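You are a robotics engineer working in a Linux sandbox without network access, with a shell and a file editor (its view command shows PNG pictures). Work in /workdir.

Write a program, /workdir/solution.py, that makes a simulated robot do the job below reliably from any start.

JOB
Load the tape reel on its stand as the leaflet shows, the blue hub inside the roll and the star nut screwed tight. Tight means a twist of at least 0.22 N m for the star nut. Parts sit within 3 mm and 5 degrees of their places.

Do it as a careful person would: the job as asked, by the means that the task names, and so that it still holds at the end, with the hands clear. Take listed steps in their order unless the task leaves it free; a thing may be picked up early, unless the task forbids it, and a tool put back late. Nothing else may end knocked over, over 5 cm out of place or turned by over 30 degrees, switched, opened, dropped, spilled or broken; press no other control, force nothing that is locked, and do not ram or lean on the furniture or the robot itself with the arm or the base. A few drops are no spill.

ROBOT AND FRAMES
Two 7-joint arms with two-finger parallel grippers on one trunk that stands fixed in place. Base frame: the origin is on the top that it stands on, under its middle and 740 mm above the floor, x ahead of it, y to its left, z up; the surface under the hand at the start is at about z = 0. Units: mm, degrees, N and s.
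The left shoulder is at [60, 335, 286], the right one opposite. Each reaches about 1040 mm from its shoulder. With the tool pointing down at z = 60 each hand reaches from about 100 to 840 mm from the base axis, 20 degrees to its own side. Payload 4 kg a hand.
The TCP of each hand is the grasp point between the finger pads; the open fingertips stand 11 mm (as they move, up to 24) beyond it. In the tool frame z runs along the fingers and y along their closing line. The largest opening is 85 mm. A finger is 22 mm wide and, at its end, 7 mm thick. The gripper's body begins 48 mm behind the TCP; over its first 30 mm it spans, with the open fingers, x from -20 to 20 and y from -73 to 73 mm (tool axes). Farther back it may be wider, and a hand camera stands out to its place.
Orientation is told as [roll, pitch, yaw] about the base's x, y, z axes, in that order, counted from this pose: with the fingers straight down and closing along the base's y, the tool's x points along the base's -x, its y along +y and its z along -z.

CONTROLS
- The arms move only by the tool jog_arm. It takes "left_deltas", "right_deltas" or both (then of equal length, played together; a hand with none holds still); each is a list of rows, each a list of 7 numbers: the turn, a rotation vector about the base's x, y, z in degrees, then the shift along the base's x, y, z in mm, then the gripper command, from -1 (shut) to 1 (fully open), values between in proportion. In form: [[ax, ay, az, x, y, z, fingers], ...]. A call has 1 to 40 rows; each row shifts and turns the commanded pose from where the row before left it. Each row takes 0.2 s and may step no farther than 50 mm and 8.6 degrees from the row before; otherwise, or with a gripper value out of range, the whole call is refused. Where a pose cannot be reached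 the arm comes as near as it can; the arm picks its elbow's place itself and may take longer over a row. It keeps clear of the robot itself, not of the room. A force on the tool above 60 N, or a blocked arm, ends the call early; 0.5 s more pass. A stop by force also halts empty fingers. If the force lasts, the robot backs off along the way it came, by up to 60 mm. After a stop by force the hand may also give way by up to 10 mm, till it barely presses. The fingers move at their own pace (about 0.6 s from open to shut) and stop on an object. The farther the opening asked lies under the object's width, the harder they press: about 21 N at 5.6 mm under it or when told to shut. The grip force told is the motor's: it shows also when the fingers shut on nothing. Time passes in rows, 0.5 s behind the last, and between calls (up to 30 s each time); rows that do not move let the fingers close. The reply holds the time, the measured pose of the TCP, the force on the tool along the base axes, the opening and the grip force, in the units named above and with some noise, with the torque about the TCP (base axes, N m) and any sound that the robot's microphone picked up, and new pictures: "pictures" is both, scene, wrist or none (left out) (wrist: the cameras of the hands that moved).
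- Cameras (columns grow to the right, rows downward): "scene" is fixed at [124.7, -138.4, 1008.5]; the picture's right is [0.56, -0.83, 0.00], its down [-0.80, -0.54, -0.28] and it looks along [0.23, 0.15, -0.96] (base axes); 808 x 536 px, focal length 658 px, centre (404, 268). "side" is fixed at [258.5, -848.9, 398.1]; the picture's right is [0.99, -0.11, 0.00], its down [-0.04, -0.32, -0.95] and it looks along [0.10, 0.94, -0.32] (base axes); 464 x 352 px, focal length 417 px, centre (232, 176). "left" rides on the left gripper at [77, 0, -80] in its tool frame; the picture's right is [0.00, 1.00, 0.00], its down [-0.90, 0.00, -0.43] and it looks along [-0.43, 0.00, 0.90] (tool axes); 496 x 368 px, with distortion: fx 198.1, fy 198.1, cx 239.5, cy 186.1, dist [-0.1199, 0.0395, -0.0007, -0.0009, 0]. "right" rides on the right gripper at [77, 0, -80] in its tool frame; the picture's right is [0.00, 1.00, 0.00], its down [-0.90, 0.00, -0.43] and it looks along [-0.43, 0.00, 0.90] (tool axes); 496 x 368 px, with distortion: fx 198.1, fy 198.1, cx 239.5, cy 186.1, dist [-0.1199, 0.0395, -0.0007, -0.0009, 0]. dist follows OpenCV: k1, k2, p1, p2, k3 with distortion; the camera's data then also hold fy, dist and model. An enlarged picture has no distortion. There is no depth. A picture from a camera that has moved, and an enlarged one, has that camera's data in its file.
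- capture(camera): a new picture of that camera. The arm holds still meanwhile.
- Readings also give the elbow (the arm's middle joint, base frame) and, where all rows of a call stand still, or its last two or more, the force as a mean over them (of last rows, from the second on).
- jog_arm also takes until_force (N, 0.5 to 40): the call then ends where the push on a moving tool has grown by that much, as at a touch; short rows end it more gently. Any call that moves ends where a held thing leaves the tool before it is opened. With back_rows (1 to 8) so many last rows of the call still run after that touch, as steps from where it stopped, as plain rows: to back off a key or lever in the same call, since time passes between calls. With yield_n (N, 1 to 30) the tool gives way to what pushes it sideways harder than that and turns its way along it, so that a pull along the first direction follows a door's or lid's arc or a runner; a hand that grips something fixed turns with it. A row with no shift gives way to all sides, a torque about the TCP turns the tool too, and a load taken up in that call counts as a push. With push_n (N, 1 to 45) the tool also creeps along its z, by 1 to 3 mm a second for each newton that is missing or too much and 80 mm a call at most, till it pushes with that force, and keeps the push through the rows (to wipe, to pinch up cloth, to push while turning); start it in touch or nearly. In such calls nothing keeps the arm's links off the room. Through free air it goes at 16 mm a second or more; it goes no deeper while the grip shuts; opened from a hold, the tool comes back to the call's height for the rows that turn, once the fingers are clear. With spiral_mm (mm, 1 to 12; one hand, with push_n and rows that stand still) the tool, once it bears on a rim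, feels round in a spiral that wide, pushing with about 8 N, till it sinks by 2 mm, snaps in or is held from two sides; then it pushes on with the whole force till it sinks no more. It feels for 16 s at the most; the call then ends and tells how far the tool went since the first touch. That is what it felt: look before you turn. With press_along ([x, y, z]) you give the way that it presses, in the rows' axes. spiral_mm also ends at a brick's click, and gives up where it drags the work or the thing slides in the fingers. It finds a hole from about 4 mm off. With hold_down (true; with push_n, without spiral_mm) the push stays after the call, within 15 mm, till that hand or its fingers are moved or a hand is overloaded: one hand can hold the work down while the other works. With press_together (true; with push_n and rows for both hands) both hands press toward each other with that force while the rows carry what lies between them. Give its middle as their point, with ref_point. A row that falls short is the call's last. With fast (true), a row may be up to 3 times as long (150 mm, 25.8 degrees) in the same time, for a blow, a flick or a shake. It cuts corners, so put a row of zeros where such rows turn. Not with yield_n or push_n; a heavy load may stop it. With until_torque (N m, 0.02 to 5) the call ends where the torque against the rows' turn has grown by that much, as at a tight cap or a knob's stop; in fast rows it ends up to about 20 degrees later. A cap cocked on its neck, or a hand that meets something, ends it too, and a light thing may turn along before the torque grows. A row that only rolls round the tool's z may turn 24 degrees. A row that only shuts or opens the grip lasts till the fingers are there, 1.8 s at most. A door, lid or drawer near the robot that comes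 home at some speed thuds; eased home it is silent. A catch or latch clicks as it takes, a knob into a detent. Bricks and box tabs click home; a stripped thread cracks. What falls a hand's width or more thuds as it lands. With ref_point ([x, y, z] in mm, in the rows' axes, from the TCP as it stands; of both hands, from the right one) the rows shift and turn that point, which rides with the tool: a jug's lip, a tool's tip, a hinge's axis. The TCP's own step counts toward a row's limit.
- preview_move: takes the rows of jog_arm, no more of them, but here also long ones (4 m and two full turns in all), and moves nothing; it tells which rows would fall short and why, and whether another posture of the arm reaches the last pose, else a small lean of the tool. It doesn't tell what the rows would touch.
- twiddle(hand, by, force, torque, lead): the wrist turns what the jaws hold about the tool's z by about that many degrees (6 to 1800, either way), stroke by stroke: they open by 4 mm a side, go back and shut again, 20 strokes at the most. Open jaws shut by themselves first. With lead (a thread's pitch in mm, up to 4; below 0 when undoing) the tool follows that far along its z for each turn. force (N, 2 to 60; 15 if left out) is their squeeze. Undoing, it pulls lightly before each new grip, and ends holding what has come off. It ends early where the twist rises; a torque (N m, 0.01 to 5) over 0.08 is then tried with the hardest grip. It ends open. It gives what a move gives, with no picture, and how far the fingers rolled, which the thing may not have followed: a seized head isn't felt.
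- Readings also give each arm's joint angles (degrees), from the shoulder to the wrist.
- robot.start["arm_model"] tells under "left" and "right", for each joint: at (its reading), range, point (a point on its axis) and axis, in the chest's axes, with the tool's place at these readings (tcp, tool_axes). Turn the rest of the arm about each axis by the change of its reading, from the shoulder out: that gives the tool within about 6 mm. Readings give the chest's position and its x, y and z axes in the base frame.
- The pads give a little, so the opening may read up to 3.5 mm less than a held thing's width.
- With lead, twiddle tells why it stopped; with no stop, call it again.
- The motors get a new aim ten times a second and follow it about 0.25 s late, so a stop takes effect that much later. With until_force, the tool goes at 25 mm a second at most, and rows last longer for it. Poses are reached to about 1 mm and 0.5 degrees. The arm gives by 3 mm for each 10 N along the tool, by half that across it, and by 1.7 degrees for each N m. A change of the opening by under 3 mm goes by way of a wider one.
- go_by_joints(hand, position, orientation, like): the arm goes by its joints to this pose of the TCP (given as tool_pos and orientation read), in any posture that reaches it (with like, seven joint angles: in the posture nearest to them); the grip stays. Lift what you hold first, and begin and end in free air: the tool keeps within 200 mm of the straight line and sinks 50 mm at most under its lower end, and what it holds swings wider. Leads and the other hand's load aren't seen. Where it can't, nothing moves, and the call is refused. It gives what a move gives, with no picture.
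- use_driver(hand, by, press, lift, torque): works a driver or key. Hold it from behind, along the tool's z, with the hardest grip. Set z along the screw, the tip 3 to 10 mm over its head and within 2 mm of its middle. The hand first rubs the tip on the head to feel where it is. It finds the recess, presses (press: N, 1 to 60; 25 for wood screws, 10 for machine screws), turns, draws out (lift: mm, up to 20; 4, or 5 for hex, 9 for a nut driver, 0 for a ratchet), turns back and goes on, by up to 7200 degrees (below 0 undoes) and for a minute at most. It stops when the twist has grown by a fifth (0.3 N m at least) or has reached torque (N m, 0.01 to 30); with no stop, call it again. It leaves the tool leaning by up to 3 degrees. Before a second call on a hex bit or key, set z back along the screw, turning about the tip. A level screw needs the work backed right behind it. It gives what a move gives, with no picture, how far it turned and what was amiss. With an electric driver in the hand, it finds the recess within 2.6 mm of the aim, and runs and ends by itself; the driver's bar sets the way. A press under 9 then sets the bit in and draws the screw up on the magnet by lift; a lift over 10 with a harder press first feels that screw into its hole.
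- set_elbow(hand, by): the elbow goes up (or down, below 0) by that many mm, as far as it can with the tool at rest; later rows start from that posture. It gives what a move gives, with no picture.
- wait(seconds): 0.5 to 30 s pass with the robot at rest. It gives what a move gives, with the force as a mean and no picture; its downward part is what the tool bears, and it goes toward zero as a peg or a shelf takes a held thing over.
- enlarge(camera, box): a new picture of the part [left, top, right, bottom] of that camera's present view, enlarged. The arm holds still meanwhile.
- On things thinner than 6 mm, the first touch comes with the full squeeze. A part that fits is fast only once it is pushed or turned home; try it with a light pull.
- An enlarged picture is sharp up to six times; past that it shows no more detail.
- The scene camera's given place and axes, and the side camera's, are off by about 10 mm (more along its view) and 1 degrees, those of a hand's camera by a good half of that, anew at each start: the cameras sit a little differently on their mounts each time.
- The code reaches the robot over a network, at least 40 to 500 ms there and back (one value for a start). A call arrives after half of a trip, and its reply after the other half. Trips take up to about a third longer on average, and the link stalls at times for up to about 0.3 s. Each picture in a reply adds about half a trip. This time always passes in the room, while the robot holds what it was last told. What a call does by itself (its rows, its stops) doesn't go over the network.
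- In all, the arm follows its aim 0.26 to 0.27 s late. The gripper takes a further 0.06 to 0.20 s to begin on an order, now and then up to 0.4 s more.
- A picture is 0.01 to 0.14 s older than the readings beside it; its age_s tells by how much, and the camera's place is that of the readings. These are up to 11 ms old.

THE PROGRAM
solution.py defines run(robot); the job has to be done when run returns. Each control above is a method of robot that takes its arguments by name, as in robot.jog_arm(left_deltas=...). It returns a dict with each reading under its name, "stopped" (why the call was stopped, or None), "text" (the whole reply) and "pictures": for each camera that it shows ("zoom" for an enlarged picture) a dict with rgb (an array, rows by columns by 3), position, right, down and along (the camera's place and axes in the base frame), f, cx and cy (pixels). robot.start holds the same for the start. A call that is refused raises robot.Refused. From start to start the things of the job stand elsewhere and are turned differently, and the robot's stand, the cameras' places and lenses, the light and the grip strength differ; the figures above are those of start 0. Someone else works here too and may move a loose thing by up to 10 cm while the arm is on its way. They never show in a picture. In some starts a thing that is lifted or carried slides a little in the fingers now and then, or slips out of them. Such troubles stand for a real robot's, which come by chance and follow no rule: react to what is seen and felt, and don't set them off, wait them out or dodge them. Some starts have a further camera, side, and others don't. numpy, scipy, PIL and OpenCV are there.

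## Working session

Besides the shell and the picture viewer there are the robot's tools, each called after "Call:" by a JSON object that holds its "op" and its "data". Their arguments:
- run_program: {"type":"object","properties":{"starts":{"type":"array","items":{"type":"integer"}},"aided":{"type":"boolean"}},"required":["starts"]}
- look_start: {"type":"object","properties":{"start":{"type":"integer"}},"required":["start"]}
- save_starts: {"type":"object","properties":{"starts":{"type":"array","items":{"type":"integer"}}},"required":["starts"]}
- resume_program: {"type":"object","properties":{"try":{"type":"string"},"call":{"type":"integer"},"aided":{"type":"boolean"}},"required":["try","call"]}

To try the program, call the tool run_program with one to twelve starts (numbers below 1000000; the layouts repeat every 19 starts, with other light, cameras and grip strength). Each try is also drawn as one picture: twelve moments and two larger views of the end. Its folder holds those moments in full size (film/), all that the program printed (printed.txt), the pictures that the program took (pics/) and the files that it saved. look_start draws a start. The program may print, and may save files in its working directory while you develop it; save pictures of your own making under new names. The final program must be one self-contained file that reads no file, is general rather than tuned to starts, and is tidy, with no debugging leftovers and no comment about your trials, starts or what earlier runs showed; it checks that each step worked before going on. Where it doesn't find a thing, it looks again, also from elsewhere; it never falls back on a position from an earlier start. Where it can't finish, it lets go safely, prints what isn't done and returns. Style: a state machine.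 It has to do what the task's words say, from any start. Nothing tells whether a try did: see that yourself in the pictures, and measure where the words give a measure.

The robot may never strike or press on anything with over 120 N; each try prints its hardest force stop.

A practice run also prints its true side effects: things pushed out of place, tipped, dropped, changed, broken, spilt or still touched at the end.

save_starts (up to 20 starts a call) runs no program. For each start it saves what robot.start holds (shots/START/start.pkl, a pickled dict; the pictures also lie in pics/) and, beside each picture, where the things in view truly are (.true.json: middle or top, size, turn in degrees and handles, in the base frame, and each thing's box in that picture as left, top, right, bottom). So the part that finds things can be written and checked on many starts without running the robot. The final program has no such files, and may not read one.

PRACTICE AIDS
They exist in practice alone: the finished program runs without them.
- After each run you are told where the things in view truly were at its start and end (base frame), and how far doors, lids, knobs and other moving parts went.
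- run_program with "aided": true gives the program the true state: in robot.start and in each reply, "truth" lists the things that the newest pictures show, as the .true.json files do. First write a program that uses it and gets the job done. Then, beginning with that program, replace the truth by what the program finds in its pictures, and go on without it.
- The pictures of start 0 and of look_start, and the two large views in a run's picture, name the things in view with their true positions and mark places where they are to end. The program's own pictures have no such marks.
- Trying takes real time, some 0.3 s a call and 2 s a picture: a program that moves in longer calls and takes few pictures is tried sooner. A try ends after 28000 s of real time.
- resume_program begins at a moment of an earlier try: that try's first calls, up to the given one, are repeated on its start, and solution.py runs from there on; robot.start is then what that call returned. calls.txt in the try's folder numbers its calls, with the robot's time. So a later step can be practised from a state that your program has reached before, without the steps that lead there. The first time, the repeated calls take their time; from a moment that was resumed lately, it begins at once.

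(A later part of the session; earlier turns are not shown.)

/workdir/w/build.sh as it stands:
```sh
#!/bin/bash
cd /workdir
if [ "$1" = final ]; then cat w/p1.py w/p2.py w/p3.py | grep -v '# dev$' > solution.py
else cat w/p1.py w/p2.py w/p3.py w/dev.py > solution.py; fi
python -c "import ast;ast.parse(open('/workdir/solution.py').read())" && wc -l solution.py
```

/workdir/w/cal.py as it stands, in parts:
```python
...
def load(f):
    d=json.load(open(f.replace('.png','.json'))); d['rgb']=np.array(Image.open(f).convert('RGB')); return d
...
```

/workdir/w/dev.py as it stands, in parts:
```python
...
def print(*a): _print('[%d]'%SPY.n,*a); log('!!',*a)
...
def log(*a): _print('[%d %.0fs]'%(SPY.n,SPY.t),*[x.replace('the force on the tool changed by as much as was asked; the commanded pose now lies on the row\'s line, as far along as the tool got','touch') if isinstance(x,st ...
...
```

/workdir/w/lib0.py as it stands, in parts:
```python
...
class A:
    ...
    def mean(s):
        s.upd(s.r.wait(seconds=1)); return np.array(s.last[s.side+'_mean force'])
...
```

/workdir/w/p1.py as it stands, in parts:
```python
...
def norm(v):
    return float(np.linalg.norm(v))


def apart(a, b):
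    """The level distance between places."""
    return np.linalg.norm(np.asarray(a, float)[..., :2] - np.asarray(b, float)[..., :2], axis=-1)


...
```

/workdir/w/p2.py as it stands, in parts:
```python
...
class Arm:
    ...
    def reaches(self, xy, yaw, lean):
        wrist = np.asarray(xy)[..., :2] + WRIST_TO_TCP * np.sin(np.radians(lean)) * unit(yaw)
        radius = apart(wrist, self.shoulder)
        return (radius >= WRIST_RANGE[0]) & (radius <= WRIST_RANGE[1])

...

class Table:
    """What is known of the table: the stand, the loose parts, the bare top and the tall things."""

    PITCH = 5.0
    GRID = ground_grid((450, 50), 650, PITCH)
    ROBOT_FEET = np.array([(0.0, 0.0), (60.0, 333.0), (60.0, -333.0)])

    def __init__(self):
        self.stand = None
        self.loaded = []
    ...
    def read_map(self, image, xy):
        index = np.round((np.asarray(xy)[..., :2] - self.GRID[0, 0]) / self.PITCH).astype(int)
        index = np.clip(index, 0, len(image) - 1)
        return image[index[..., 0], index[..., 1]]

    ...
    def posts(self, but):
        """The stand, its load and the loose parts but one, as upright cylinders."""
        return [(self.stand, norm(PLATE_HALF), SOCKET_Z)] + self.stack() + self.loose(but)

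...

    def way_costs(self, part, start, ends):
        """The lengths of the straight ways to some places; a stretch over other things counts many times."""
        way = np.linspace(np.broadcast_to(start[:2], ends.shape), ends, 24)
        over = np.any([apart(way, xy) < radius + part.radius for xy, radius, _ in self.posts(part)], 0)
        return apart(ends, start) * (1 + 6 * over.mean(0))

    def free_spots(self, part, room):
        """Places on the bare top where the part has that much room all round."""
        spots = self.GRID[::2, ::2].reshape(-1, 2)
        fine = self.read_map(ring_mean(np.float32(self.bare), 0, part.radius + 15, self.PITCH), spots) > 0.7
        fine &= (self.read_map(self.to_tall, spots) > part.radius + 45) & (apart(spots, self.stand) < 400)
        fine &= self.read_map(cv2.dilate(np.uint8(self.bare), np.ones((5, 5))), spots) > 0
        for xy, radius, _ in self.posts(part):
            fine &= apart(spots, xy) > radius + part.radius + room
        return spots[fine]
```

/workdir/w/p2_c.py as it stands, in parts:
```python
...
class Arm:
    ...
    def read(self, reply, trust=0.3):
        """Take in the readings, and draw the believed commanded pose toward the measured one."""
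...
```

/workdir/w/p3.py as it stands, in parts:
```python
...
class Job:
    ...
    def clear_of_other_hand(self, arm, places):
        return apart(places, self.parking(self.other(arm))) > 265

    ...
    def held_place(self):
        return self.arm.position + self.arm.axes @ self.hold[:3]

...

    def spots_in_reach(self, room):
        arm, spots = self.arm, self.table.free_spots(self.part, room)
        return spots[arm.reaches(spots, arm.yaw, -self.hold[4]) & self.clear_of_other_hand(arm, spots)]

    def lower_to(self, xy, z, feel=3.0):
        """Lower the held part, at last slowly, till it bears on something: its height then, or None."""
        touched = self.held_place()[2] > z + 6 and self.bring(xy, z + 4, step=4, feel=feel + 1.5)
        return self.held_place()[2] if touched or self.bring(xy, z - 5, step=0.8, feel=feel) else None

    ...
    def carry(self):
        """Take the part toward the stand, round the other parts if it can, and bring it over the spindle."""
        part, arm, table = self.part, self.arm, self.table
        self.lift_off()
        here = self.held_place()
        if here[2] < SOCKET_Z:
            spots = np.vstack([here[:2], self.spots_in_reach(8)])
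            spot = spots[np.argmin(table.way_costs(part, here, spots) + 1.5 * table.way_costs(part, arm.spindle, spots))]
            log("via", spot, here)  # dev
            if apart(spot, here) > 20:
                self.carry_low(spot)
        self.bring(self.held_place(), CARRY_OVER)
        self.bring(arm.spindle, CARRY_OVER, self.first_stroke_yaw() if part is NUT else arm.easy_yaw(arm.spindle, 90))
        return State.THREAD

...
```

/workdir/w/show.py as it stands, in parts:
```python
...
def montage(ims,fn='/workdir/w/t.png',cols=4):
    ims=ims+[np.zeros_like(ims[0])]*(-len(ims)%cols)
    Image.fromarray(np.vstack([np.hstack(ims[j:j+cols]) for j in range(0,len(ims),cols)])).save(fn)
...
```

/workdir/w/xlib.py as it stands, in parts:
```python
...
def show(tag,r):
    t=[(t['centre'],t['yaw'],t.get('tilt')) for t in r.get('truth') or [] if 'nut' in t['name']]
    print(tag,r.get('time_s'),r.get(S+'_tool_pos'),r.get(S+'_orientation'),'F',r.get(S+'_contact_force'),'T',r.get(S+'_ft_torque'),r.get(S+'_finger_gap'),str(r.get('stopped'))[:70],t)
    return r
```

```bash
cd /workdir; cat w/show.py; for k in 0 1 4 8 11 10 13 2 12; do echo "--- $k"; grep -E "LANDED|found|!!" runs/021_start$k/log.txt | tail -9 | cut -c1-170; done
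```

```text
import sys,pickle
exec(open('/workdir/w/p1.py').read())
from PIL import Image
PN={p.name:p for p in ORDER}
def tile(q,size=(496,368)):
    p=PN[q['part']]; v=View(q['pic'],q['mount'],q['gap'])
    v.posts=q.get('posts',())
    if q['hand']: v=v.from_hand()
    im=cv2.resize(q['pic']['rgb'],None,fx=2,fy=2,interpolation=cv2.INTER_CUBIC)
    L,_=outline(p,q['pose'],v.position); P=placed(L,q['pose'])
    for x,s in zip(v.project(P),v.shows(P)): cv2.circle(im,tuple(int(round(a*16)) for a in (x+.5)*2-.5),28,(255,255,0) if s else (255,0,255),-1,cv2.LINE_AA,4)
    im=cv2.resize(im,size,interpolation=cv2.INTER_AREA)
    cv2.putText(im,'%s %d %s'%(q['tag'],q['n'],q['part']),(4,16),0,.55,(255,255,255),2); return im
def montage(ims,fn='/workdir/w/t.png',cols=4):
    ims=ims+[np.zeros_like(ims[0])]*(-len(ims)%cols)
    Image.fromarray(np.vstack([np.hstack(ims[j:j+cols]) for j in range(0,len(ims),cols)])).save(fn)
if __name__=='__main__':
    K=pickle.load(open(f'/workdir/runs/{sys.argv[1]}/kept.pkl','rb'))
    sel=sys.argv[2:]
    K=[q for q in K if q['tag']!='calib' and (not sel or any(s==q['tag'] or s==str(q['n']) or s in q['part'] for s in sel))]
    montage([tile(q) for q in K[:20]])
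--- 0
[583 948s] found [ 501.98 -185.8    -3.6     7.56   -4.89   29.76] 0.79 [([500.0, -188.0, 11.0], -90.0, 180)]
[591 967s] !! grasp: the fingers met something at the star nut
[599 975s] found [ 500.7  -187.63    0.      0.      0.     22.08] 0.68 [([500.0, -188.0, 11.0], -90.0, 180)]
[601 975s] found [ 498.41 -191.22  -15.7     4.33   -1.18   29.79] 0.76 [([500.0, -188.0, 11.0], -90.0, 180)]
[609 995s] !! grasp: the fingers met something at the star nut
[617 1003s] found [ 500.34 -187.44    0.      0.      0.     22.2 ] 0.67 [([500.0, -188.0, 11.0], -90.0, 180)]
[619 1003s] found [ 501.77 -185.32   -3.56    7.99   -4.76   29.76] 0.79 [([500.0, -188.0, 11.0], -90.0, 180)]
[629 1024s] !! grasp: the fingers met something at the star nut
[637 1040s] !! Not done: star nut
--- 1
[669 1083s] found [ 308.13 -112.97  -14.73    3.99   -1.52   -7.12] 0.8 [([310.0, -111.0, 11.0], 53.0, 180)]
[676 1099s] !! grasp: the fingers met something at the star nut
[684 1106s] found [ 310.5  -109.83    0.      0.      0.     -0.86] 0.68 [([310.0, -111.0, 11.0], 53.0, 180)]
[686 1106s] found [ 308.49 -112.32  -14.18    3.9    -1.76   -7.07] 0.81 [([310.0, -111.0, 11.0], 53.0, 180)]
[693 1121s] !! grasp: the fingers met something at the star nut
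[701 1128s] found [ 310.59 -110.07    0.      0.      0.     59.04] 0.69 [([310.0, -111.0, 11.0], 53.0, 180)]
[703 1128s] found [ 308.66 -112.79  -14.55    3.51   -2.23  113.09] 0.83 [([310.0, -111.0, 11.0], 53.0, 180)]
[714 1146s] !! set_down: the star nut is no longer between the fingers
[722 1164s] !! Not done: star nut
--- 4
[674 1140s] found [384.44 -44.93   0.     0.     0.     6.77] 0.56 [([384.0, -41.0, 11.0], -112.0, 180)]
[676 1140s] found [380.35 -38.01 -17.32  -1.78   3.51   7.81] 0.8 [([384.0, -41.0, 11.0], -112.0, 180)]
[697 1180s] found [384.04 -36.19   0.     0.     0.     4.76] 0.58 [([383.0, -31.0, 11.0], -115.0, 180)]
[699 1180s] found [379.2  -26.45 -19.86  -2.24   3.38   5.67] 0.83 [([383.0, -31.0, 11.0], -115.0, 180)]
[705 1196s] !! grasp: the fingers met something at the star nut
[713 1202s] found [384.11 -36.71   0.     0.     0.     3.78] 0.58 [([383.0, -31.0, 11.0], -115.0, 180)]
[715 1202s] found [374.19 -20.44 -16.16  31.03  24.97   4.09] 0.79 [([383.0, -31.0, 11.0], -115.0, 180)]
[722 1228s] !! grasp: the fingers met something at the star nut
[730 1244s] !! Not done: star nut
--- 8
[797 1758s] found [386.76 371.72 -15.91   3.24  -1.01  87.33] 0.8 [([390.0, 370.0, 13.0], 28.0, 177)]
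[803 1783s] !! grasp: the fingers met something at the star nut
[811 1795s] found [391.66 370.84   0.     0.     0.    16.27] 0.61 [([390.0, 370.0, 13.0], 28.0, 177)]
[813 1795s] found [377.37 372.72 -12.17   7.16  42.01  26.47] 0.76 [([390.0, 370.0, 13.0], 28.0, 177)]
[818 1814s] !! grasp: the star nut is no longer where it was
[826 1826s] found [391.57 371.04   0.     0.     0.    17.01] 0.63 [([390.0, 370.0, 13.0], 28.0, 177)]
[828 1826s] found [387.62 371.77 -14.59   3.85  -0.17  87.1 ] 0.83 [([390.0, 370.0, 13.0], 28.0, 177)]
[835 1851s] !! grasp: the fingers met something at the star nut
[843 1872s] !! Not done: star nut
--- 11
[656 1067s] found [372.58 387.68 -10.46   8.24  43.63  21.35] 0.78 [([386.0, 385.0, 11.0], 85.0, 180)]
[660 1079s] !! grasp: the star nut is no longer where it was
[668 1089s] found [386.25 384.91   0.     0.     0.    35.08] 0.69 [([386.0, 385.0, 11.0], 85.0, 180)]
[670 1089s] found [373.65 385.05  -9.95   0.32  40.37  21.86] 0.81 [([386.0, 385.0, 11.0], 85.0, 180)]
[674 1101s] !! grasp: the star nut is no longer where it was
[682 1111s] found [386.57 385.04   0.     0.     0.    11.54] 0.69 [([386.0, 385.0, 11.0], 85.0, 180)]
[684 1111s] found [382.47 385.86 -14.28   3.86  -1.    22.07] 0.82 [([386.0, 385.0, 11.0], 85.0, 180)]
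[690 1128s] !! grasp: the fingers met something at the star nut
[698 1146s] !! Not done: star nut
--- 10
[621 1197s] found [596.58 165.29   0.     0.     0.     0.  ] 0.71 [([603.0, 164.0, 17.0], -174.0, 180)]
[636 1237s] found [596.55 165.34   0.     0.     0.     0.  ] 0.69 [([603.0, 164.0, 17.0], -174.0, 180)]
[652 1280s] found [596.45 165.57   0.     0.     0.     0.  ] 0.68 [([603.0, 164.0, 17.0], -174.0, 180)]
[654 1280s] found [596.53 165.51   0.     0.     0.     0.  ] 0.66 [([603.0, 164.0, 17.0], -174.0, 180)]
[655 1280s] found [596.46 165.55   0.     0.     0.     0.  ] 0.66 [([603.0, 164.0, 17.0], -174.0, 180)]
[658 1286s] found [596.63 165.26   0.     0.     0.     0.  ] 0.68 [([603.0, 164.0, 17.0], -174.0, 180)]
[660 1286s] found [596.6  165.17   0.     0.     0.     0.  ] 0.71 [([603.0, 164.0, 17.0], -174.0, 180)]
[660 1286s] !! find: the blue hub isn't seen anywhere
[668 1307s] !! Not done: blue hub, white flange, thrust collar, star nut
--- 13
[588 1012s] found [399.58 -42.93   0.     0.     0.     0.  ] 0.65 [([403.0, -48.0, 17.0], -23.0, 180)]
[590 1012s] found [399.57 -42.96   0.     0.     0.     0.  ] 0.69 [([403.0, -48.0, 17.0], -23.0, 180)]
[596 1028s] found [399.8  -42.64   0.     0.     0.     0.  ] 0.69 [([403.0, -48.0, 17.0], -23.0, 180)]
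[608 1048s] found [399.17 -43.19   0.     0.     0.     0.  ] 0.72 [([403.0, -48.0, 17.0], -23.0, 180)]
[610 1048s] found [399.17 -43.22   0.     0.     0.     0.  ] 0.72 [([403.0, -48.0, 17.0], -23.0, 180)]
[615 1058s] !! grasp: the blue hub is no longer where it was
[623 1065s] found [399.5 -43.4   0.    0.    0.    0. ] 0.72 [([403.0, -48.0, 17.0], -23.0, 180)]
[627 1072s] !! grasp: the blue hub is no longer where it was
[635 1086s] !! Not done: blue hub, white flange, thrust collar, star nut
--- 2
[466 854s] found [486.07 -17.53 116.28 -45.06  49.95   0.  ] 0.49 [([529.0, -19.0, 22.0], -97.0, 98)]
[467 854s] found [477.26 -16.82 101.37  57.85  36.24   0.  ] 0.46 [([529.0, -19.0, 22.0], -97.0, 98)]
[468 854s] found [459.43 -16.19  74.63   5.34  39.04   0.  ] 0.64 [([529.0, -19.0, 22.0], -97.0, 98)]
[494 926s] found [330.22 282.67   4.16   2.01  -2.66   0.  ] 0.52 [([529.0, -19.0, 22.0], -97.0, 98)]
[495 926s] found [323.31 286.87  -6.81  -1.42   2.87   0.  ] 0.55 [([529.0, -19.0, 22.0], -97.0, 98)]
[496 926s] found [299.57 245.79  22.22 -20.01   1.31   0.  ] 0.52 [([529.0, -19.0, 22.0], -97.0, 98)]
[508 962s] found [448.21  19.82 131.24 -49.29 -27.2    0.  ] 0.55 [([529.0, -19.0, 22.0], -97.0, 98)]
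[511 973s] !! find: the left arm fell short of [150. 369. 145.]
[519 989s] !! Not done: thrust collar, star nut
--- 12
[493 952s] found [351.52 236.64  12.96  -5.89   6.62   0.  ] 0.54 [([531.0, -33.0, 22.0], -100.0, 90)]
[497 961s] found [395.66 117.1   16.16  -0.79   0.22   0.  ] 0.61 [([531.0, -33.0, 22.0], -100.0, 90)]
[498 961s] found [369.99 217.99  33.47 -35.13   0.15   0.  ] 0.63 [([531.0, -33.0, 22.0], -100.0, 90)]
[499 961s] found [396.01 120.38  23.87   3.78  -2.41   0.  ] 0.65 [([531.0, -33.0, 22.0], -100.0, 90)]
[503 971s] found [356.4  234.82  20.09  -4.98  22.53   0.  ] 0.55 [([531.0, -33.0, 22.0], -100.0, 90)]
[504 971s] found [348.92 235.81  18.84 -12.21  -1.05   0.  ] 0.53 [([531.0, -33.0, 22.0], -100.0, 90)]
[505 971s] found [362.24 246.68  11.76 -19.02   6.81   0.  ] 0.59 [([531.0, -33.0, 22.0], -100.0, 90)]
[505 971s] !! find: the thrust collar isn't seen anywhere
[513 997s] !! Not done: thrust collar, star nut
```

```bash
cd /workdir; cat > w/shares.py <<'E'
import re,glob,sys,collections,numpy as np
np.set_printoptions(precision=2,suppress=True,linewidth=220)
D=collections.defaultdict(list)
for f in sorted(glob.glob('/workdir/runs/'+sys.argv[1]+'*/log.txt')):
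    part=None
    for l in open(f):
        m=re.search(r'== \w+ (.*)',l)
        if m: part=m[1]
        m=re.search(r'\] (found|again) \[(.*?)\] (\S+) \[\(\[(.*?)\], (\S+), (\d+)',l)
        if m:
            p=np.array(m[2].split(),float); t=np.array(m[4].split(','),float); tilt=int(m[6])
            ok=np.linalg.norm(p[:2]-t[:2])<4+tilt*.25 and (tilt<70 or (tilt>110 and part in('cork ring','tape roll','thrust collar')))
            D[m[1],part,'ok' if ok else 'bad','flat' if tilt%180<3 else 'tilt'].append(float(m[3]))
for k in sorted(D):
    v=np.sort(D[k]); print(k,len(v),v[:6] if k[2]=='ok' else v[-6:])
E
python w/shares.py '02[0-2]'
```

```text
('again', 'blue hub', 'bad', 'flat') 22 [0.57 0.58 0.59 0.59 0.6  0.62]
('again', 'blue hub', 'ok', 'flat') 102 [0.8  0.81 0.82 0.84 0.86 0.87]
('again', 'blue hub', 'ok', 'tilt') 14 [0.83 0.84 0.87 0.88 0.88 0.88]
('again', 'cork ring', 'bad', 'flat') 1 [0.]
('again', 'cork ring', 'ok', 'flat') 110 [0.96 0.96 0.96 0.97 0.97 0.97]
('again', 'cork ring', 'ok', 'tilt') 10 [0.98 0.98 0.98 0.98 0.98 0.99]
('again', 'grey flange', 'bad', 'flat') 4 [0.12 0.15 0.16 0.17]
('again', 'grey flange', 'ok', 'flat') 114 [0.73 0.74 0.77 0.79 0.79 0.81]
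('again', 'grey flange', 'ok', 'tilt') 16 [0.8  0.82 0.84 0.87 0.9  0.91]
('again', 'star nut', 'bad', 'flat') 56 [0.81 0.81 0.81 0.82 0.82 0.84]
('again', 'star nut', 'bad', 'tilt') 19 [0.81 0.81 0.81 0.82 0.86 0.89]
('again', 'star nut', 'ok', 'flat') 68 [0.79 0.81 0.84 0.9  0.9  0.9 ]
('again', 'tape roll', 'ok', 'flat') 100 [0.65 0.78 0.81 0.81 0.83 0.86]
('again', 'tape roll', 'ok', 'tilt') 22 [0.88 0.94 0.95 0.95 0.97 0.97]
('again', 'thrust collar', 'bad', 'flat') 1 [0.]
('again', 'thrust collar', 'ok', 'flat') 89 [0.73 0.75 0.89 0.9  0.91 0.92]
('again', 'thrust collar', 'ok', 'tilt') 4 [0.92 0.94 0.96 1.  ]
('again', 'white flange', 'bad', 'flat') 1 [0.22]
('again', 'white flange', 'ok', 'flat') 112 [0.85 0.86 0.88 0.89 0.89 0.9 ]
('again', 'white flange', 'ok', 'tilt') 14 [0.88 0.91 0.91 0.91 0.91 0.91]
('found', 'blue hub', 'bad', 'flat') 102 [0.75 0.75 0.75 0.76 0.76 0.76]
('found', 'blue hub', 'ok', 'flat') 52 [0.77 0.85 0.87 0.87 0.87 0.88]
('found', 'blue hub', 'ok', 'tilt') 14 [0.39 0.42 0.46 0.46 0.47 0.48]
('found', 'cork ring', 'ok', 'flat') 56 [0.92 0.95 0.95 0.96 0.96 0.96]
('found', 'cork ring', 'ok', 'tilt') 9 [0.38 0.53 0.57 0.64 0.99 0.99]
('found', 'grey flange', 'bad', 'tilt') 1 [0.43]
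('found', 'grey flange', 'ok', 'flat') 62 [0.4  0.83 0.9  0.9  0.93 0.94]
('found', 'grey flange', 'ok', 'tilt') 12 [0.45 0.51 0.51 0.57 0.89 0.92]
('found', 'star nut', 'bad', 'flat') 106 [0.83 0.83 0.86 0.86 0.87 0.89]
('found', 'star nut', 'bad', 'tilt') 22 [0.8  0.81 0.81 0.83 0.83 0.84]
('found', 'star nut', 'ok', 'flat') 40 [0.66 0.69 0.7  0.71 0.72 0.77]
('found', 'tape roll', 'ok', 'flat') 50 [0.96 0.98 0.98 0.98 0.98 0.98]
('found', 'tape roll', 'ok', 'tilt') 19 [0.24 0.28 0.29 0.29 0.31 0.37]
('found', 'thrust collar', 'bad', 'tilt') 25 [0.61 0.63 0.64 0.64 0.64 0.65]
('found', 'thrust collar', 'ok', 'flat') 48 [0.92 0.94 0.95 0.96 0.97 0.97]
('found', 'thrust collar', 'ok', 'tilt') 6 [0.39 0.47 0.52 0.59 0.96 0.99]
('found', 'white flange', 'ok', 'flat') 57 [0.98 0.98 0.99 0.99 0.99 0.99]
('found', 'white flange', 'ok', 'tilt') 33 [0.41 0.41 0.42 0.42 0.43 0.43]
```

```bash
cd /workdir; cat > w/flip.py <<'E'
exec(open('/workdir/w/show.py').read().split("if __name__")[0])
ims=[]
for r,part in (('021_start0','nut'),('021_start4','nut'),('021_start8','nut'),('022_start24','nut'),('021_start10','hub'),('021_start13','hub'),('022_start24','hub')):
    K=[q for q in pickle.load(open(f'/workdir/runs/{r}/kept.pkl','rb')) if part in q['part'] and q['tag'] in('find','low')]
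    for tag in ('find','low'):
        k=[q for q in K if q['tag']==tag]
        if k: ims.append(cv2.resize(k[-1]['pic']['rgb'],(400,297)))
for r in ('021_start2','021_start12'):
    K=[q for q in pickle.load(open(f'/workdir/runs/{r}/kept.pkl','rb')) if 'collar' in q['part'] and q['tag']=='wide']
    ims.append(cv2.resize(K[0]['pic']['rgb'],(400,297)))
montage(ims)
E
python w/flip.py
```

```text
(no output)
```

View /workdir/w/t.png

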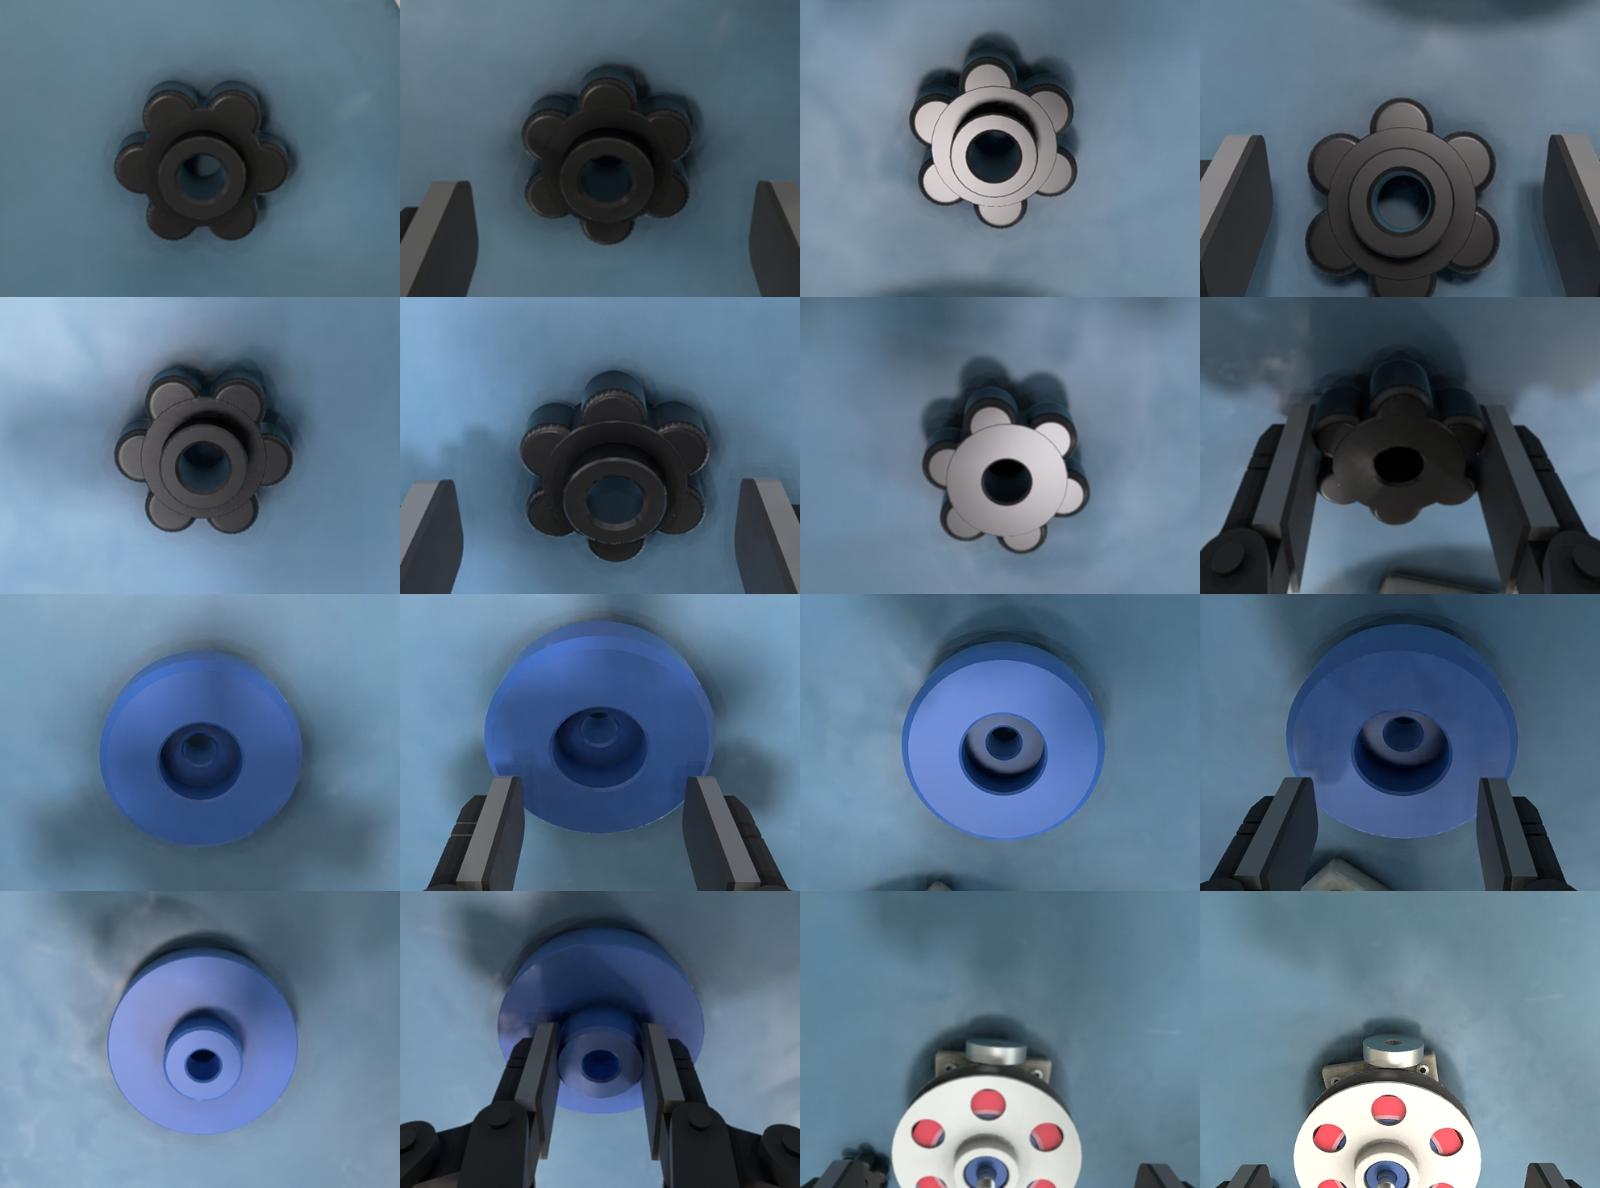

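```bash
cd /workdir; python - <<'E'
s=open('w/p2.py').read()
old=s[s.index("    def way_costs(self"):s.index("    def free_spots(self")]
new='''    def way_costs(self, part, start, ends):
        """The lengths of the straight ways to some places; a stretch over or close by something counts many times."""
        way = ways(start, ends)
        over = np.any([apart(way, xy) < radius + part.radius for xy, radius, _ in self.posts(part)], 0)
        narrow = (self.read_map(self.to_tall, way) < 115) | (apart(way, self.ROBOT_FEET[0]) < 140)
        return apart(ends, start) * (1 + 4 * over.mean(0) + 40 * narrow.mean(0))

'''
s=s.replace(old,new)
s=s.replace('''class Table:
''','''def ways(start, ends):
    """Points along the straight ways from one place to several."""
    return np.linspace(np.broadcast_to(start[:2], ends.shape), ends, 24)


class Table:
''')
s=s.replace('''        fine &= self.read_map(cv2.dilate(np.uint8(self.bare), np.ones((5, 5))), spots) > 0
''','''        fine &= self.read_map(cv2.dilate(np.uint8(self.bare), np.ones((5, 5))), spots) > 0
        fine &= apart(spots, self.ROBOT_FEET[0]) > 170
''')
open('w/p2.py','w').write(s)
s=open('w/p3.py').read()
old=s[s.index("    def spots_in_reach(self"):s.index("    def lower_to(self")]
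new='''    def spots_in_reach(self, room):
        """Free spots to which the arm can take the held part without passing out of its reach."""
        arm, spots = self.arm, self.table.free_spots(self.part, room)
        within = arm.reaches(ways(self.held_place(), spots), arm.yaw, -self.hold[4])
        return spots[within[-1] & np.all(within[1:] >= within[:-1], 0) & self.clear_of_other_hand(arm, spots)]

'''
s=s.replace(old,new)
s=s.replace('''            spots = np.vstack([here[:2], self.spots_in_reach(8)])
''','''            spots = np.vstack([here[:2], self.spots_in_reach(8)])
            spots = spots[apart(spots, here) + apart(spots, arm.spindle) < apart(here, arm.spindle) + 140]
''')
open('w/p3.py','w').write(s)
E
w/build.sh
```

```text
1478 solution.py
```

Call:
{"op": "run_program", "data": {"starts": [34,35,36,37,38,39,40,41,42,43,47,49], "aided": true}}

```text
start 34: the program ran to its end; ended at 858 s after 325 calls; force stops 0; side effects: none; picture: runs/023_start34/film.png
truly, at the start (base frame, mm): cork brake ring middle [450.0, -151.0, 5.0], turned -176.0 degrees; grey flange middle [190.0, -134.0, 8.0], turned 158.0 degrees; fresh tape roll middle [212.0, 83.0, 10.0], turned 128.0 degrees; blue core hub middle [614.0, -2.0, 17.0], turned -86.0 degrees; white flange middle [790.0, -65.0, 8.0], turned -72.0 degrees; thrust collar middle [408.0, 129.0, 6.0], turned 166.0 degrees; star nut middle [693.0, 140.0, 11.0], turned -142.0 degrees; leaflet middle [576.0, 305.0, 133.0], turned 6.0 degrees
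truly, at the end (base frame, mm): cork brake ring middle [460.0, -18.0, 35.0], turned -178.0 degrees; grey flange middle [460.0, -18.0, 48.0], turned 158.0 degrees; fresh tape roll middle [460.0, -18.0, 53.0], turned 128.0 degrees; blue core hub middle [460.0, -18.0, 60.0], turned -85.0 degrees; white flange middle [461.0, -18.0, 71.0], turned -72.0 degrees; thrust collar middle [460.0, -18.0, 85.0], turned 165.0 degrees; star nut middle [460.0, -18.0, 101.0], turned -122.0 degrees; leaflet middle [576.0, 305.0, 133.0], turned 6.0 degrees
[325] The reel is loaded and the star nut is tight.

start 35: the program ran to its end; ended at 737 s after 299 calls; force stops 0; side effects: none; picture: runs/023_start35/film.png
truly, at the start (base frame, mm): cork brake ring middle [442.0, 119.0, 5.0], turned -22.0 degrees; grey flange middle [310.0, -177.0, 8.0], turned -15.0 degrees; fresh tape roll middle [316.0, 25.0, 10.0], turned -12.0 degrees; blue core hub middle [604.0, -35.0, 17.0], turned 61.0 degrees; white flange middle [763.0, 183.0, 8.0], turned -100.0 degrees; thrust collar middle [508.0, -101.0, 6.0], turned 176.0 degrees; star nut middle [705.0, -184.0, 11.0], turned -25.0 degrees; leaflet middle [423.0, 300.0, 133.0], turned 8.0 degrees
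truly, at the end (base frame, mm): cork brake ring middle [460.0, -18.0, 35.0], turned -22.0 degrees; grey flange middle [460.0, -18.0, 48.0], turned -15.0 degrees; fresh tape roll middle [460.0, -18.0, 53.0], turned -12.0 degrees; blue core hub middle [460.0, -18.0, 60.0], turned 61.0 degrees; white flange middle [461.0, -18.0, 71.0], turned -100.0 degrees; thrust collar middle [460.0, -19.0, 85.0], turned 175.0 degrees; star nut middle [460.0, -18.0, 101.0], turned 18.0 degrees; leaflet middle [423.0, 300.0, 133.0], turned 8.0 degrees
[216] grasp: the star nut is no longer where it was
[299] The reel is loaded and the star nut is tight.

start 36: the program ran to its end; ended at 777 s after 330 calls; force stops 0; side effects: none; picture: runs/023_start36/film.png
truly, at the start (base frame, mm): cork brake ring middle [318.0, -87.0, 5.0], turned 130.0 degrees; grey flange middle [139.0, -11.0, 8.0], turned -96.0 degrees; fresh tape roll middle [386.0, 86.0, 10.0], turned 167.0 degrees; blue core hub middle [503.0, -165.0, 17.0], turned 77.0 degrees; white flange middle [825.0, -6.0, 8.0], turned -17.0 degrees; thrust collar middle [604.0, -129.0, 6.0], turned 21.0 degrees; star nut middle [695.0, 50.0, 11.0], turned 23.0 degrees; leaflet middle [515.0, 308.0, 133.0], turned -2.0 degrees
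truly, at the end (base frame, mm): cork brake ring middle [460.0, -18.0, 35.0], turned 130.0 degrees; grey flange middle [460.0, -18.0, 48.0], turned -95.0 degrees; fresh tape roll middle [460.0, -18.0, 53.0], turned 167.0 degrees; blue core hub middle [460.0, -18.0, 60.0], turned 76.0 degrees; white flange middle [461.0, -18.0, 71.0], turned -17.0 degrees; thrust collar middle [460.0, -19.0, 85.0], turned 21.0 degrees; star nut middle [460.0, -18.0, 101.0], turned 58.0 degrees; leaflet middle [515.0, 308.0, 133.0], turned -2.0 degrees
[330] The reel is loaded and the star nut is tight.

start 37: the program ran to its end; ended at 841 s after 351 calls; force stops 0; side effects: none; picture: runs/023_start37/film.png
truly, at the start (base frame, mm): cork brake ring middle [567.0, 118.0, 5.0], turned 15.0 degrees; grey flange middle [887.0, 31.0, 8.0], turned 118.0 degrees; fresh tape roll middle [600.0, -91.0, 10.0], turned 178.0 degrees; blue core hub middle [696.0, 27.0, 17.0], turned 171.0 degrees; white flange middle [245.0, 64.0, 8.0], turned -38.0 degrees; thrust collar middle [320.0, -105.0, 6.0], turned 115.0 degrees; star nut middle [475.0, 197.0, 11.0], turned -25.0 degrees; leaflet middle [453.0, -281.0, 133.0], turned -179.0 degrees
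truly, at the end (base frame, mm): cork brake ring middle [540.0, 18.0, 35.0], turned 6.0 degrees; grey flange middle [540.0, 18.0, 48.0], turned 114.0 degrees; fresh tape roll middle [540.0, 18.0, 53.0], turned 178.0 degrees; blue core hub middle [540.0, 18.0, 60.0], turned 170.0 degrees; white flange middle [540.0, 18.0, 71.0], turned -40.0 degrees; thrust collar middle [540.0, 18.0, 85.0], turned 115.0 degrees; star nut middle [540.0, 18.0, 101.0], turned 4.0 degrees; leaflet middle [453.0, -281.0, 133.0], turned -179.0 degrees
[78] set_down: the grey flange is no longer between the fingers
[200] carry: the left arm was stopped: stopped in row 2 (left hand): the held thing left the tool; the commanded pose is now the measured one
[351] The reel is loaded and the star nut is tight.

start 38: the program ran to its end; ended at 762 s after 282 calls; force stops 0; side effects: none; picture: runs/023_start38/film.png
truly, at the start (base frame, mm): cork brake ring middle [434.0, 265.0, 5.0], turned 2.0 degrees; grey flange middle [141.0, 116.0, 8.0], turned 73.0 degrees; fresh tape roll middle [445.0, 114.0, 10.0], turned 163.0 degrees; blue core hub middle [428.0, -29.0, 17.0], turned -91.0 degrees; white flange middle [331.0, -289.0, 8.0], turned -20.0 degrees; thrust collar middle [220.0, -46.0, 6.0], turned 100.0 degrees; star nut middle [485.0, -113.0, 11.0], turned -89.0 degrees; leaflet middle [658.0, -108.0, 133.0], turned -87.0 degrees
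truly, at the end (base frame, mm): cork brake ring middle [332.0, -110.0, 35.0], turned 4.0 degrees; grey flange middle [332.0, -110.0, 48.0], turned 72.0 degrees; fresh tape roll middle [332.0, -110.0, 53.0], turned 163.0 degrees; blue core hub middle [332.0, -110.0, 60.0], turned -91.0 degrees; white flange middle [332.0, -109.0, 71.0], turned -20.0 degrees; thrust collar middle [332.0, -110.0, 85.0], turned 100.0 degrees; star nut middle [332.0, -110.0, 101.0], turned -42.0 degrees
[282] The reel is loaded and the star nut is tight.

start 39: the program ran to its end; ended at 682 s after 313 calls; force stops 0; side effects: none; picture: runs/023_start39/film.png
truly, at the start (base frame, mm): cork brake ring middle [305.0, 64.0, 5.0], turned 22.0 degrees; grey flange middle [462.0, 530.0, 8.0], turned -108.0 degrees; fresh tape roll middle [370.0, 345.0, 10.0], turned -114.0 degrees; blue core hub middle [209.0, 383.0, 17.0], turned -179.0 degrees; white flange middle [155.0, -130.0, 8.0], turned -103.0 degrees; thrust collar middle [399.0, 52.0, 6.0], turned 32.0 degrees; star nut middle [362.0, -36.0, 11.0], turned -64.0 degrees; leaflet middle [649.0, 178.0, 133.0], turned -87.0 degrees
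truly, at the end (base frame, mm): cork brake ring middle [332.0, 190.0, 35.0], turned 21.0 degrees; grey flange middle [332.0, 190.0, 48.0], turned -108.0 degrees; fresh tape roll middle [332.0, 190.0, 53.0], turned -115.0 degrees; blue core hub middle [332.0, 190.0, 60.0], turned -178.0 degrees; white flange middle [332.0, 191.0, 71.0], turned -102.0 degrees; thrust collar middle [332.0, 190.0, 85.0], turned 32.0 degrees; star nut middle [332.0, 190.0, 101.0], turned -17.0 degrees
[313] The reel is loaded and the star nut is tight.

start 40: the program ran to its end; ended at 725 s after 327 calls; force stops 0; side effects: none; picture: runs/023_start40/film.png
truly, at the start (base frame, mm): cork brake ring middle [311.0, -79.0, 5.0], turned -166.0 degrees; grey flange middle [165.0, -100.0, 8.0], turned 161.0 degrees; fresh tape roll middle [234.0, 86.0, 10.0], turned 157.0 degrees; blue core hub middle [694.0, 108.0, 17.0], turned 117.0 degrees; white flange middle [813.0, -134.0, 8.0], turned 177.0 degrees; thrust collar middle [634.0, -31.0, 6.0], turned -51.0 degrees; star nut middle [410.0, 76.0, 11.0], turned 49.0 degrees; leaflet middle [455.0, 311.0, 133.0], turned 5.0 degrees
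truly, at the end (base frame, mm): cork brake ring middle [460.0, -18.0, 35.0], turned -166.0 degrees; grey flange middle [460.0, -18.0, 48.0], turned 161.0 degrees; fresh tape roll middle [460.0, -18.0, 53.0], turned 158.0 degrees; blue core hub middle [460.0, -18.0, 60.0], turned 116.0 degrees; white flange middle [460.0, -17.0, 71.0], turned 177.0 degrees; thrust collar middle [460.0, -18.0, 85.0], turned -50.0 degrees; star nut middle [460.0, -18.0, 101.0], turned 15.0 degrees; leaflet middle [455.0, 311.0, 133.0], turned 5.0 degrees
[105] grasp: the tape roll is no longer where it was
[327] The reel is loaded and the star nut is tight.

start 41: the program ran to its end; ended at 856 s after 362 calls; force stops 0; side effects: none; picture: runs/023_start41/film.png
truly, at the start (base frame, mm): cork brake ring middle [430.0, 130.0, 5.0], turned -133.0 degrees; grey flange middle [248.0, 307.0, 8.0], turned -81.0 degrees; fresh tape roll middle [448.0, 277.0, 10.0], turned -73.0 degrees; blue core hub middle [205.0, -13.0, 17.0], turned -1.0 degrees; white flange middle [296.0, -269.0, 8.0], turned -111.0 degrees; thrust collar middle [210.0, 133.0, 6.0], turned 38.0 degrees; star nut middle [469.0, -86.0, 11.0], turned 3.0 degrees; leaflet middle [659.0, 33.0, 133.0], turned -86.0 degrees
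truly, at the end (base frame, mm): cork brake ring middle [332.0, 90.0, 35.0], turned -129.0 degrees; grey flange middle [332.0, 90.0, 48.0], turned -82.0 degrees; fresh tape roll middle [332.0, 90.0, 53.0], turned -73.0 degrees; blue core hub middle [332.0, 90.0, 60.0], turned -1.0 degrees; white flange middle [332.0, 90.0, 71.0], turned -111.0 degrees; thrust collar middle [332.0, 90.0, 85.0], turned 38.0 degrees; star nut middle [332.0, 90.0, 101.0], turned 54.0 degrees
[42] grasp: the cork ring is no longer where it was
[153] verify: the tape roll is off the middle
[175] verify: the tape roll is off the middle
[362] The reel is loaded and the star nut is tight.

start 42: the program ran to its end; ended at 679 s after 305 calls; force stops 0; side effects: none; picture: runs/023_start42/film.png
truly, at the start (base frame, mm): cork brake ring middle [276.0, 242.0, 5.0], turned 146.0 degrees; grey flange middle [361.0, 387.0, 8.0], turned -94.0 degrees; fresh tape roll middle [410.0, 228.0, 10.0], turned -91.0 degrees; blue core hub middle [186.0, 89.0, 17.0], turned -152.0 degrees; white flange middle [574.0, -203.0, 8.0], turned 132.0 degrees; thrust collar middle [445.0, -49.0, 6.0], turned 104.0 degrees; star nut middle [414.0, 62.0, 11.0], turned -19.0 degrees; leaflet middle [632.0, 155.0, 133.0], turned -81.0 degrees
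truly, at the end (base frame, mm): cork brake ring middle [332.0, 90.0, 35.0], turned 132.0 degrees; grey flange middle [332.0, 90.0, 48.0], turned -94.0 degrees; fresh tape roll middle [332.0, 90.0, 53.0], turned -91.0 degrees; blue core hub middle [332.0, 90.0, 60.0], turned -152.0 degrees; white flange middle [332.0, 90.0, 71.0], turned 132.0 degrees; thrust collar middle [332.0, 90.0, 85.0], turned 104.0 degrees; star nut middle [332.0, 90.0, 101.0], turned 97.0 degrees
[42] grasp: the cork ring is no longer where it was
[305] The reel is loaded and the star nut is tight.

start 43: the program ran to its end; ended at 789 s after 306 calls; force stops 0; side effects: none; picture: runs/023_start43/film.png
truly, at the start (base frame, mm): cork brake ring middle [421.0, 99.0, 5.0], turned -20.0 degrees; grey flange middle [241.0, -217.0, 8.0], turned 22.0 degrees; fresh tape roll middle [312.0, 98.0, 10.0], turned -174.0 degrees; blue core hub middle [529.0, -209.0, 17.0], turned 30.0 degrees; white flange middle [756.0, 171.0, 8.0], turned 175.0 degrees; thrust collar middle [568.0, -48.0, 6.0], turned -49.0 degrees; star nut middle [596.0, 49.0, 11.0], turned -105.0 degrees; leaflet middle [408.0, 313.0, 133.0], turned -5.0 degrees
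truly, at the end (base frame, mm): cork brake ring middle [460.0, -18.0, 35.0], turned -18.0 degrees; grey flange middle [460.0, -18.0, 48.0], turned 22.0 degrees; fresh tape roll middle [460.0, -18.0, 53.0], turned -172.0 degrees; blue core hub middle [460.0, -18.0, 60.0], turned 30.0 degrees; white flange middle [460.0, -18.0, 71.0], turned 175.0 degrees; thrust collar middle [460.0, -18.0, 85.0], turned -51.0 degrees; star nut middle [460.0, -18.0, 101.0], turned -122.0 degrees; leaflet middle [408.0, 313.0, 133.0], turned -5.0 degrees
[106] grasp: the tape roll is no longer where it was
[306] The reel is loaded and the star nut is tight.

start 47: the program ran to its end; ended at 771 s after 339 calls; force stops 0; side effects: none; picture: runs/023_start47/film.png
truly, at the start (base frame, mm): cork brake ring middle [185.0, 222.0, 5.0], turned 135.0 degrees; grey flange middle [271.0, 467.0, 8.0], turned -60.0 degrees; fresh tape roll middle [384.0, 297.0, 10.0], turned 94.0 degrees; blue core hub middle [400.0, 160.0, 17.0], turned -138.0 degrees; white flange middle [324.0, -286.0, 8.0], turned 34.0 degrees; thrust collar middle [377.0, -62.0, 6.0], turned -134.0 degrees; star nut middle [285.0, -12.0, 11.0], turned 147.0 degrees; leaflet middle [580.0, 67.0, 133.0], turned -89.0 degrees
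truly, at the end (base frame, mm): cork brake ring middle [282.0, 140.0, 35.0], turned 134.0 degrees; grey flange middle [282.0, 140.0, 48.0], turned -57.0 degrees; fresh tape roll middle [282.0, 140.0, 53.0], turned 94.0 degrees; blue core hub middle [282.0, 140.0, 60.0], turned -138.0 degrees; white flange middle [281.0, 140.0, 71.0], turned 34.0 degrees; thrust collar middle [282.0, 140.0, 85.0], turned -134.0 degrees; star nut middle [282.0, 140.0, 101.0], turned 164.0 degrees
[93] grasp: the grey flange is no longer where it was
[339] The reel is loaded and the star nut is tight.

start 49: the program ran to its end; ended at 729 s after 306 calls; force stops 0; side effects: none; picture: runs/023_start49/film.png
truly, at the start (base frame, mm): cork brake ring middle [173.0, 243.0, 5.0], turned 30.0 degrees; grey flange middle [316.0, 420.0, 8.0], turned -103.0 degrees; fresh tape roll middle [422.0, 250.0, 10.0], turned -90.0 degrees; blue core hub middle [221.0, -26.0, 17.0], turned -173.0 degrees; white flange middle [447.0, -217.0, 8.0], turned -132.0 degrees; thrust collar middle [234.0, 126.0, 6.0], turned -36.0 degrees; star nut middle [471.0, 107.0, 11.0], turned -116.0 degrees; leaflet middle [668.0, 119.0, 133.0], turned -86.0 degrees
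truly, at the end (base frame, mm): cork brake ring middle [332.0, 90.0, 35.0], turned 30.0 degrees; grey flange middle [332.0, 90.0, 48.0], turned -103.0 degrees; fresh tape roll middle [332.0, 90.0, 53.0], turned -90.0 degrees; blue core hub middle [332.0, 90.0, 60.0], turned -173.0 degrees; white flange middle [332.0, 91.0, 71.0], turned -133.0 degrees; thrust collar middle [332.0, 90.0, 85.0], turned -36.0 degrees; star nut middle [332.0, 90.0, 101.0], turned -126.0 degrees
[306] The reel is loaded and the star nut is tight.
```

```bash
cd /workdir; sed -n '/== FIND tape roll/,/== FIND blue hub/p' runs/023_start41/log.txt | cut -c1-210; grep -h -E "mouth|circled|short|pressing|bearing" runs/023*/log.txt | cut -c1-200
```

```text
[127 281s] == FIND tape roll
[127 281s] plan [0.0, 'left', 172.2, 0.0]
[130 285s] found [447.47 277.99   0.     0.     0.     0.  ] 0.99 [([448.0, 277.0, 10.0], -73.0, 0)]
[130 285s] == GRASP tape roll
[130 285s] plan [0.0, 'left', 171.9, 0.0]
[134 294s] again [447.66 277.87   0.     0.     0.     0.  ] 0.99 [([448.0, 277.0, 10.0], -73.0, 0)]
[139 301s] again [447.15 277.33   0.     0.     0.     0.  ] 0.81 [([448.0, 277.0, 10.0], -73.0, 0)]
[139 301s] grip [   0.94   -0.09  -25.4     0.      0.   -171.92] 52.8
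[139 301s] == CARRY tape roll
[139 301s] via [410. 220.] [447.15 277.33   0.  ]
[143 310s] == THREAD tape roll
[144 310s] hold sunk [0.   0.84 1.17 0.   0.   0.  ] 0.54 [([333.0, 90.0, 118.0], -73.0, 0)] [331.9   90.24 108.5 ]
[144 310s]    turned [ 1.18  0.31 -0.19 -0.04 -0.67  0.  ] 0.8
[146 316s] at entry [0.56 0.19 4.38]
[147 320s] stop stopped in row 13 (left hand): touch [334.42  90.31  68.41] [-1.   0.8  0.6] [-0.03 -0.02  0.04] 53.4
[147 320s] == SEAT tape roll
[147 320s] bears at True [ 0.96 -0.21 42.78] [-1.   0.8  0.6] [-0.03 -0.02  0.04]
[151 326s] == VERIFY tape roll
[153 327s] verify [2.25 0.39 0.   0.   0.   0.  ] 0.98 [([334.0, 91.0, 53.0], -73.0, 0)]
[153 327s] !! verify: the tape roll is off the middle
[153 327s] == GRASP tape roll
[153 327s] plan [120.3, 'left', 98.5, 0.0]
[157 336s] again [333.65  91.19  43.     0.     0.     0.  ] 0.9 [([334.0, 91.0, 53.0], -73.0, 0)]
[162 342s] again [332.59  91.45  43.     0.     0.     0.  ] 0.81 [([333.0, 91.0, 53.0], -73.0, 0)]
[162 342s] grip [ -0.09   0.86 -25.11   0.     0.   -98.54] 52.2
[162 342s] == CARRY tape roll
[165 349s] == THREAD tape roll
[166 349s] hold sunk [ 0.   -0.11  1.8   0.    0.    0.  ] 0.42 [([334.0, 89.0, 119.0], -73.0, 0)] [332.68  89.79 109.1 ]
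[166 349s]    turned [ 1.57 -0.79 -0.04  0.03 -1.07  0.  ] 0.8
[168 355s] at entry [-0.54  0.26  3.74]
[169 358s] stop stopped in row 13 (left hand): touch [331.72  89.11  68.01] [0.2 0.7 0.1] [ 0.03 -0.03 -0.05] 52.2
[169 358s] == SEAT tape roll
[169 358s] bears at True [-0.19 -0.44 42.84] [0.2 0.7 0.1] [ 0.03 -0.03 -0.05]
[173 364s] == VERIFY tape roll
[175 366s] verify [-0.22 -1.91  0.    0.    0.    0.  ] 0.97 [([332.0, 88.0, 53.0], -73.0, 0)]
[175 366s] !! verify: the tape roll is off the middle
[175 366s] == GRASP tape roll
[175 366s] plan [120.5, 'left', 173.0, 0.0]
[179 374s] again [331.11  88.67  43.     0.     0.     0.  ] 0.9 [([332.0, 88.0, 53.0], -73.0, 0)]
[184 380s] again [330.82  88.53  43.     0.     0.     0.  ] 0.78 [([332.0, 88.0, 53.0], -73.0, 0)]
[184 380s] grip [   0.98   -0.3   -24.9     0.      0.   -173.01] 53.1
[184 380s] == CARRY tape roll
[187 387s] == THREAD tape roll
[188 387s] hold sunk [0.   0.32 3.43 0.   0.   0.  ] 0.43 [([332.0, 90.0, 119.0], -73.0, 0)] [331.47  90.03 108.5 ]
[188 387s]    turned [ 1.33  0.46  0.09 -0.08 -0.76  0.  ] 0.78
[190 393s] at entry [ 0.41 -0.27  3.76]
[191 397s] stop stopped in row 13 (left hand): touch [333.72  89.71  67.51] [-0.7  0.6  0. ] [-0.06  0.02  0.03] 53.1
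[191 397s] == SEAT tape roll
[191 397s] bears at True [ 0.11 -0.77 42.66] [-0.7  0.6  0. ] [-0.06  0.02  0.03]
[195 403s] == VERIFY tape roll
[197 404s] verify [ 1.52 -0.08  0.    0.    0.    0.  ] 0.97 [([334.0, 90.0, 53.0], -73.0, 0)]
[197 404s] == FIND blue hub
[58 155s] mouth [-0.42  0.24 -0.72]
[59 162s] circled None [-0.08 -0.66 -2.41] [-1.5  0.3  1. ]
[115 253s] mouth [-1.23 -0.14  1.22]
[116 260s] circled None [-0.73 -0.66 -2.78] [-6.2 -0.1  0.3]
[135 314s] bearing [461.28 -17.71  66.56] [-0.9  0.4  5.6]
[120 254s] mouth [ 0.42 -0.96 -1.35]
[121 261s] circled None [-0.23 -0.08 -4.15] [-2.5  0.9 -1.4]
[222 428s] mouth [-0.15 -0.08 -1.71]
[223 436s] circled None [-0.22  0.18 -5.01] [-2.7  1.9  0.1]
```

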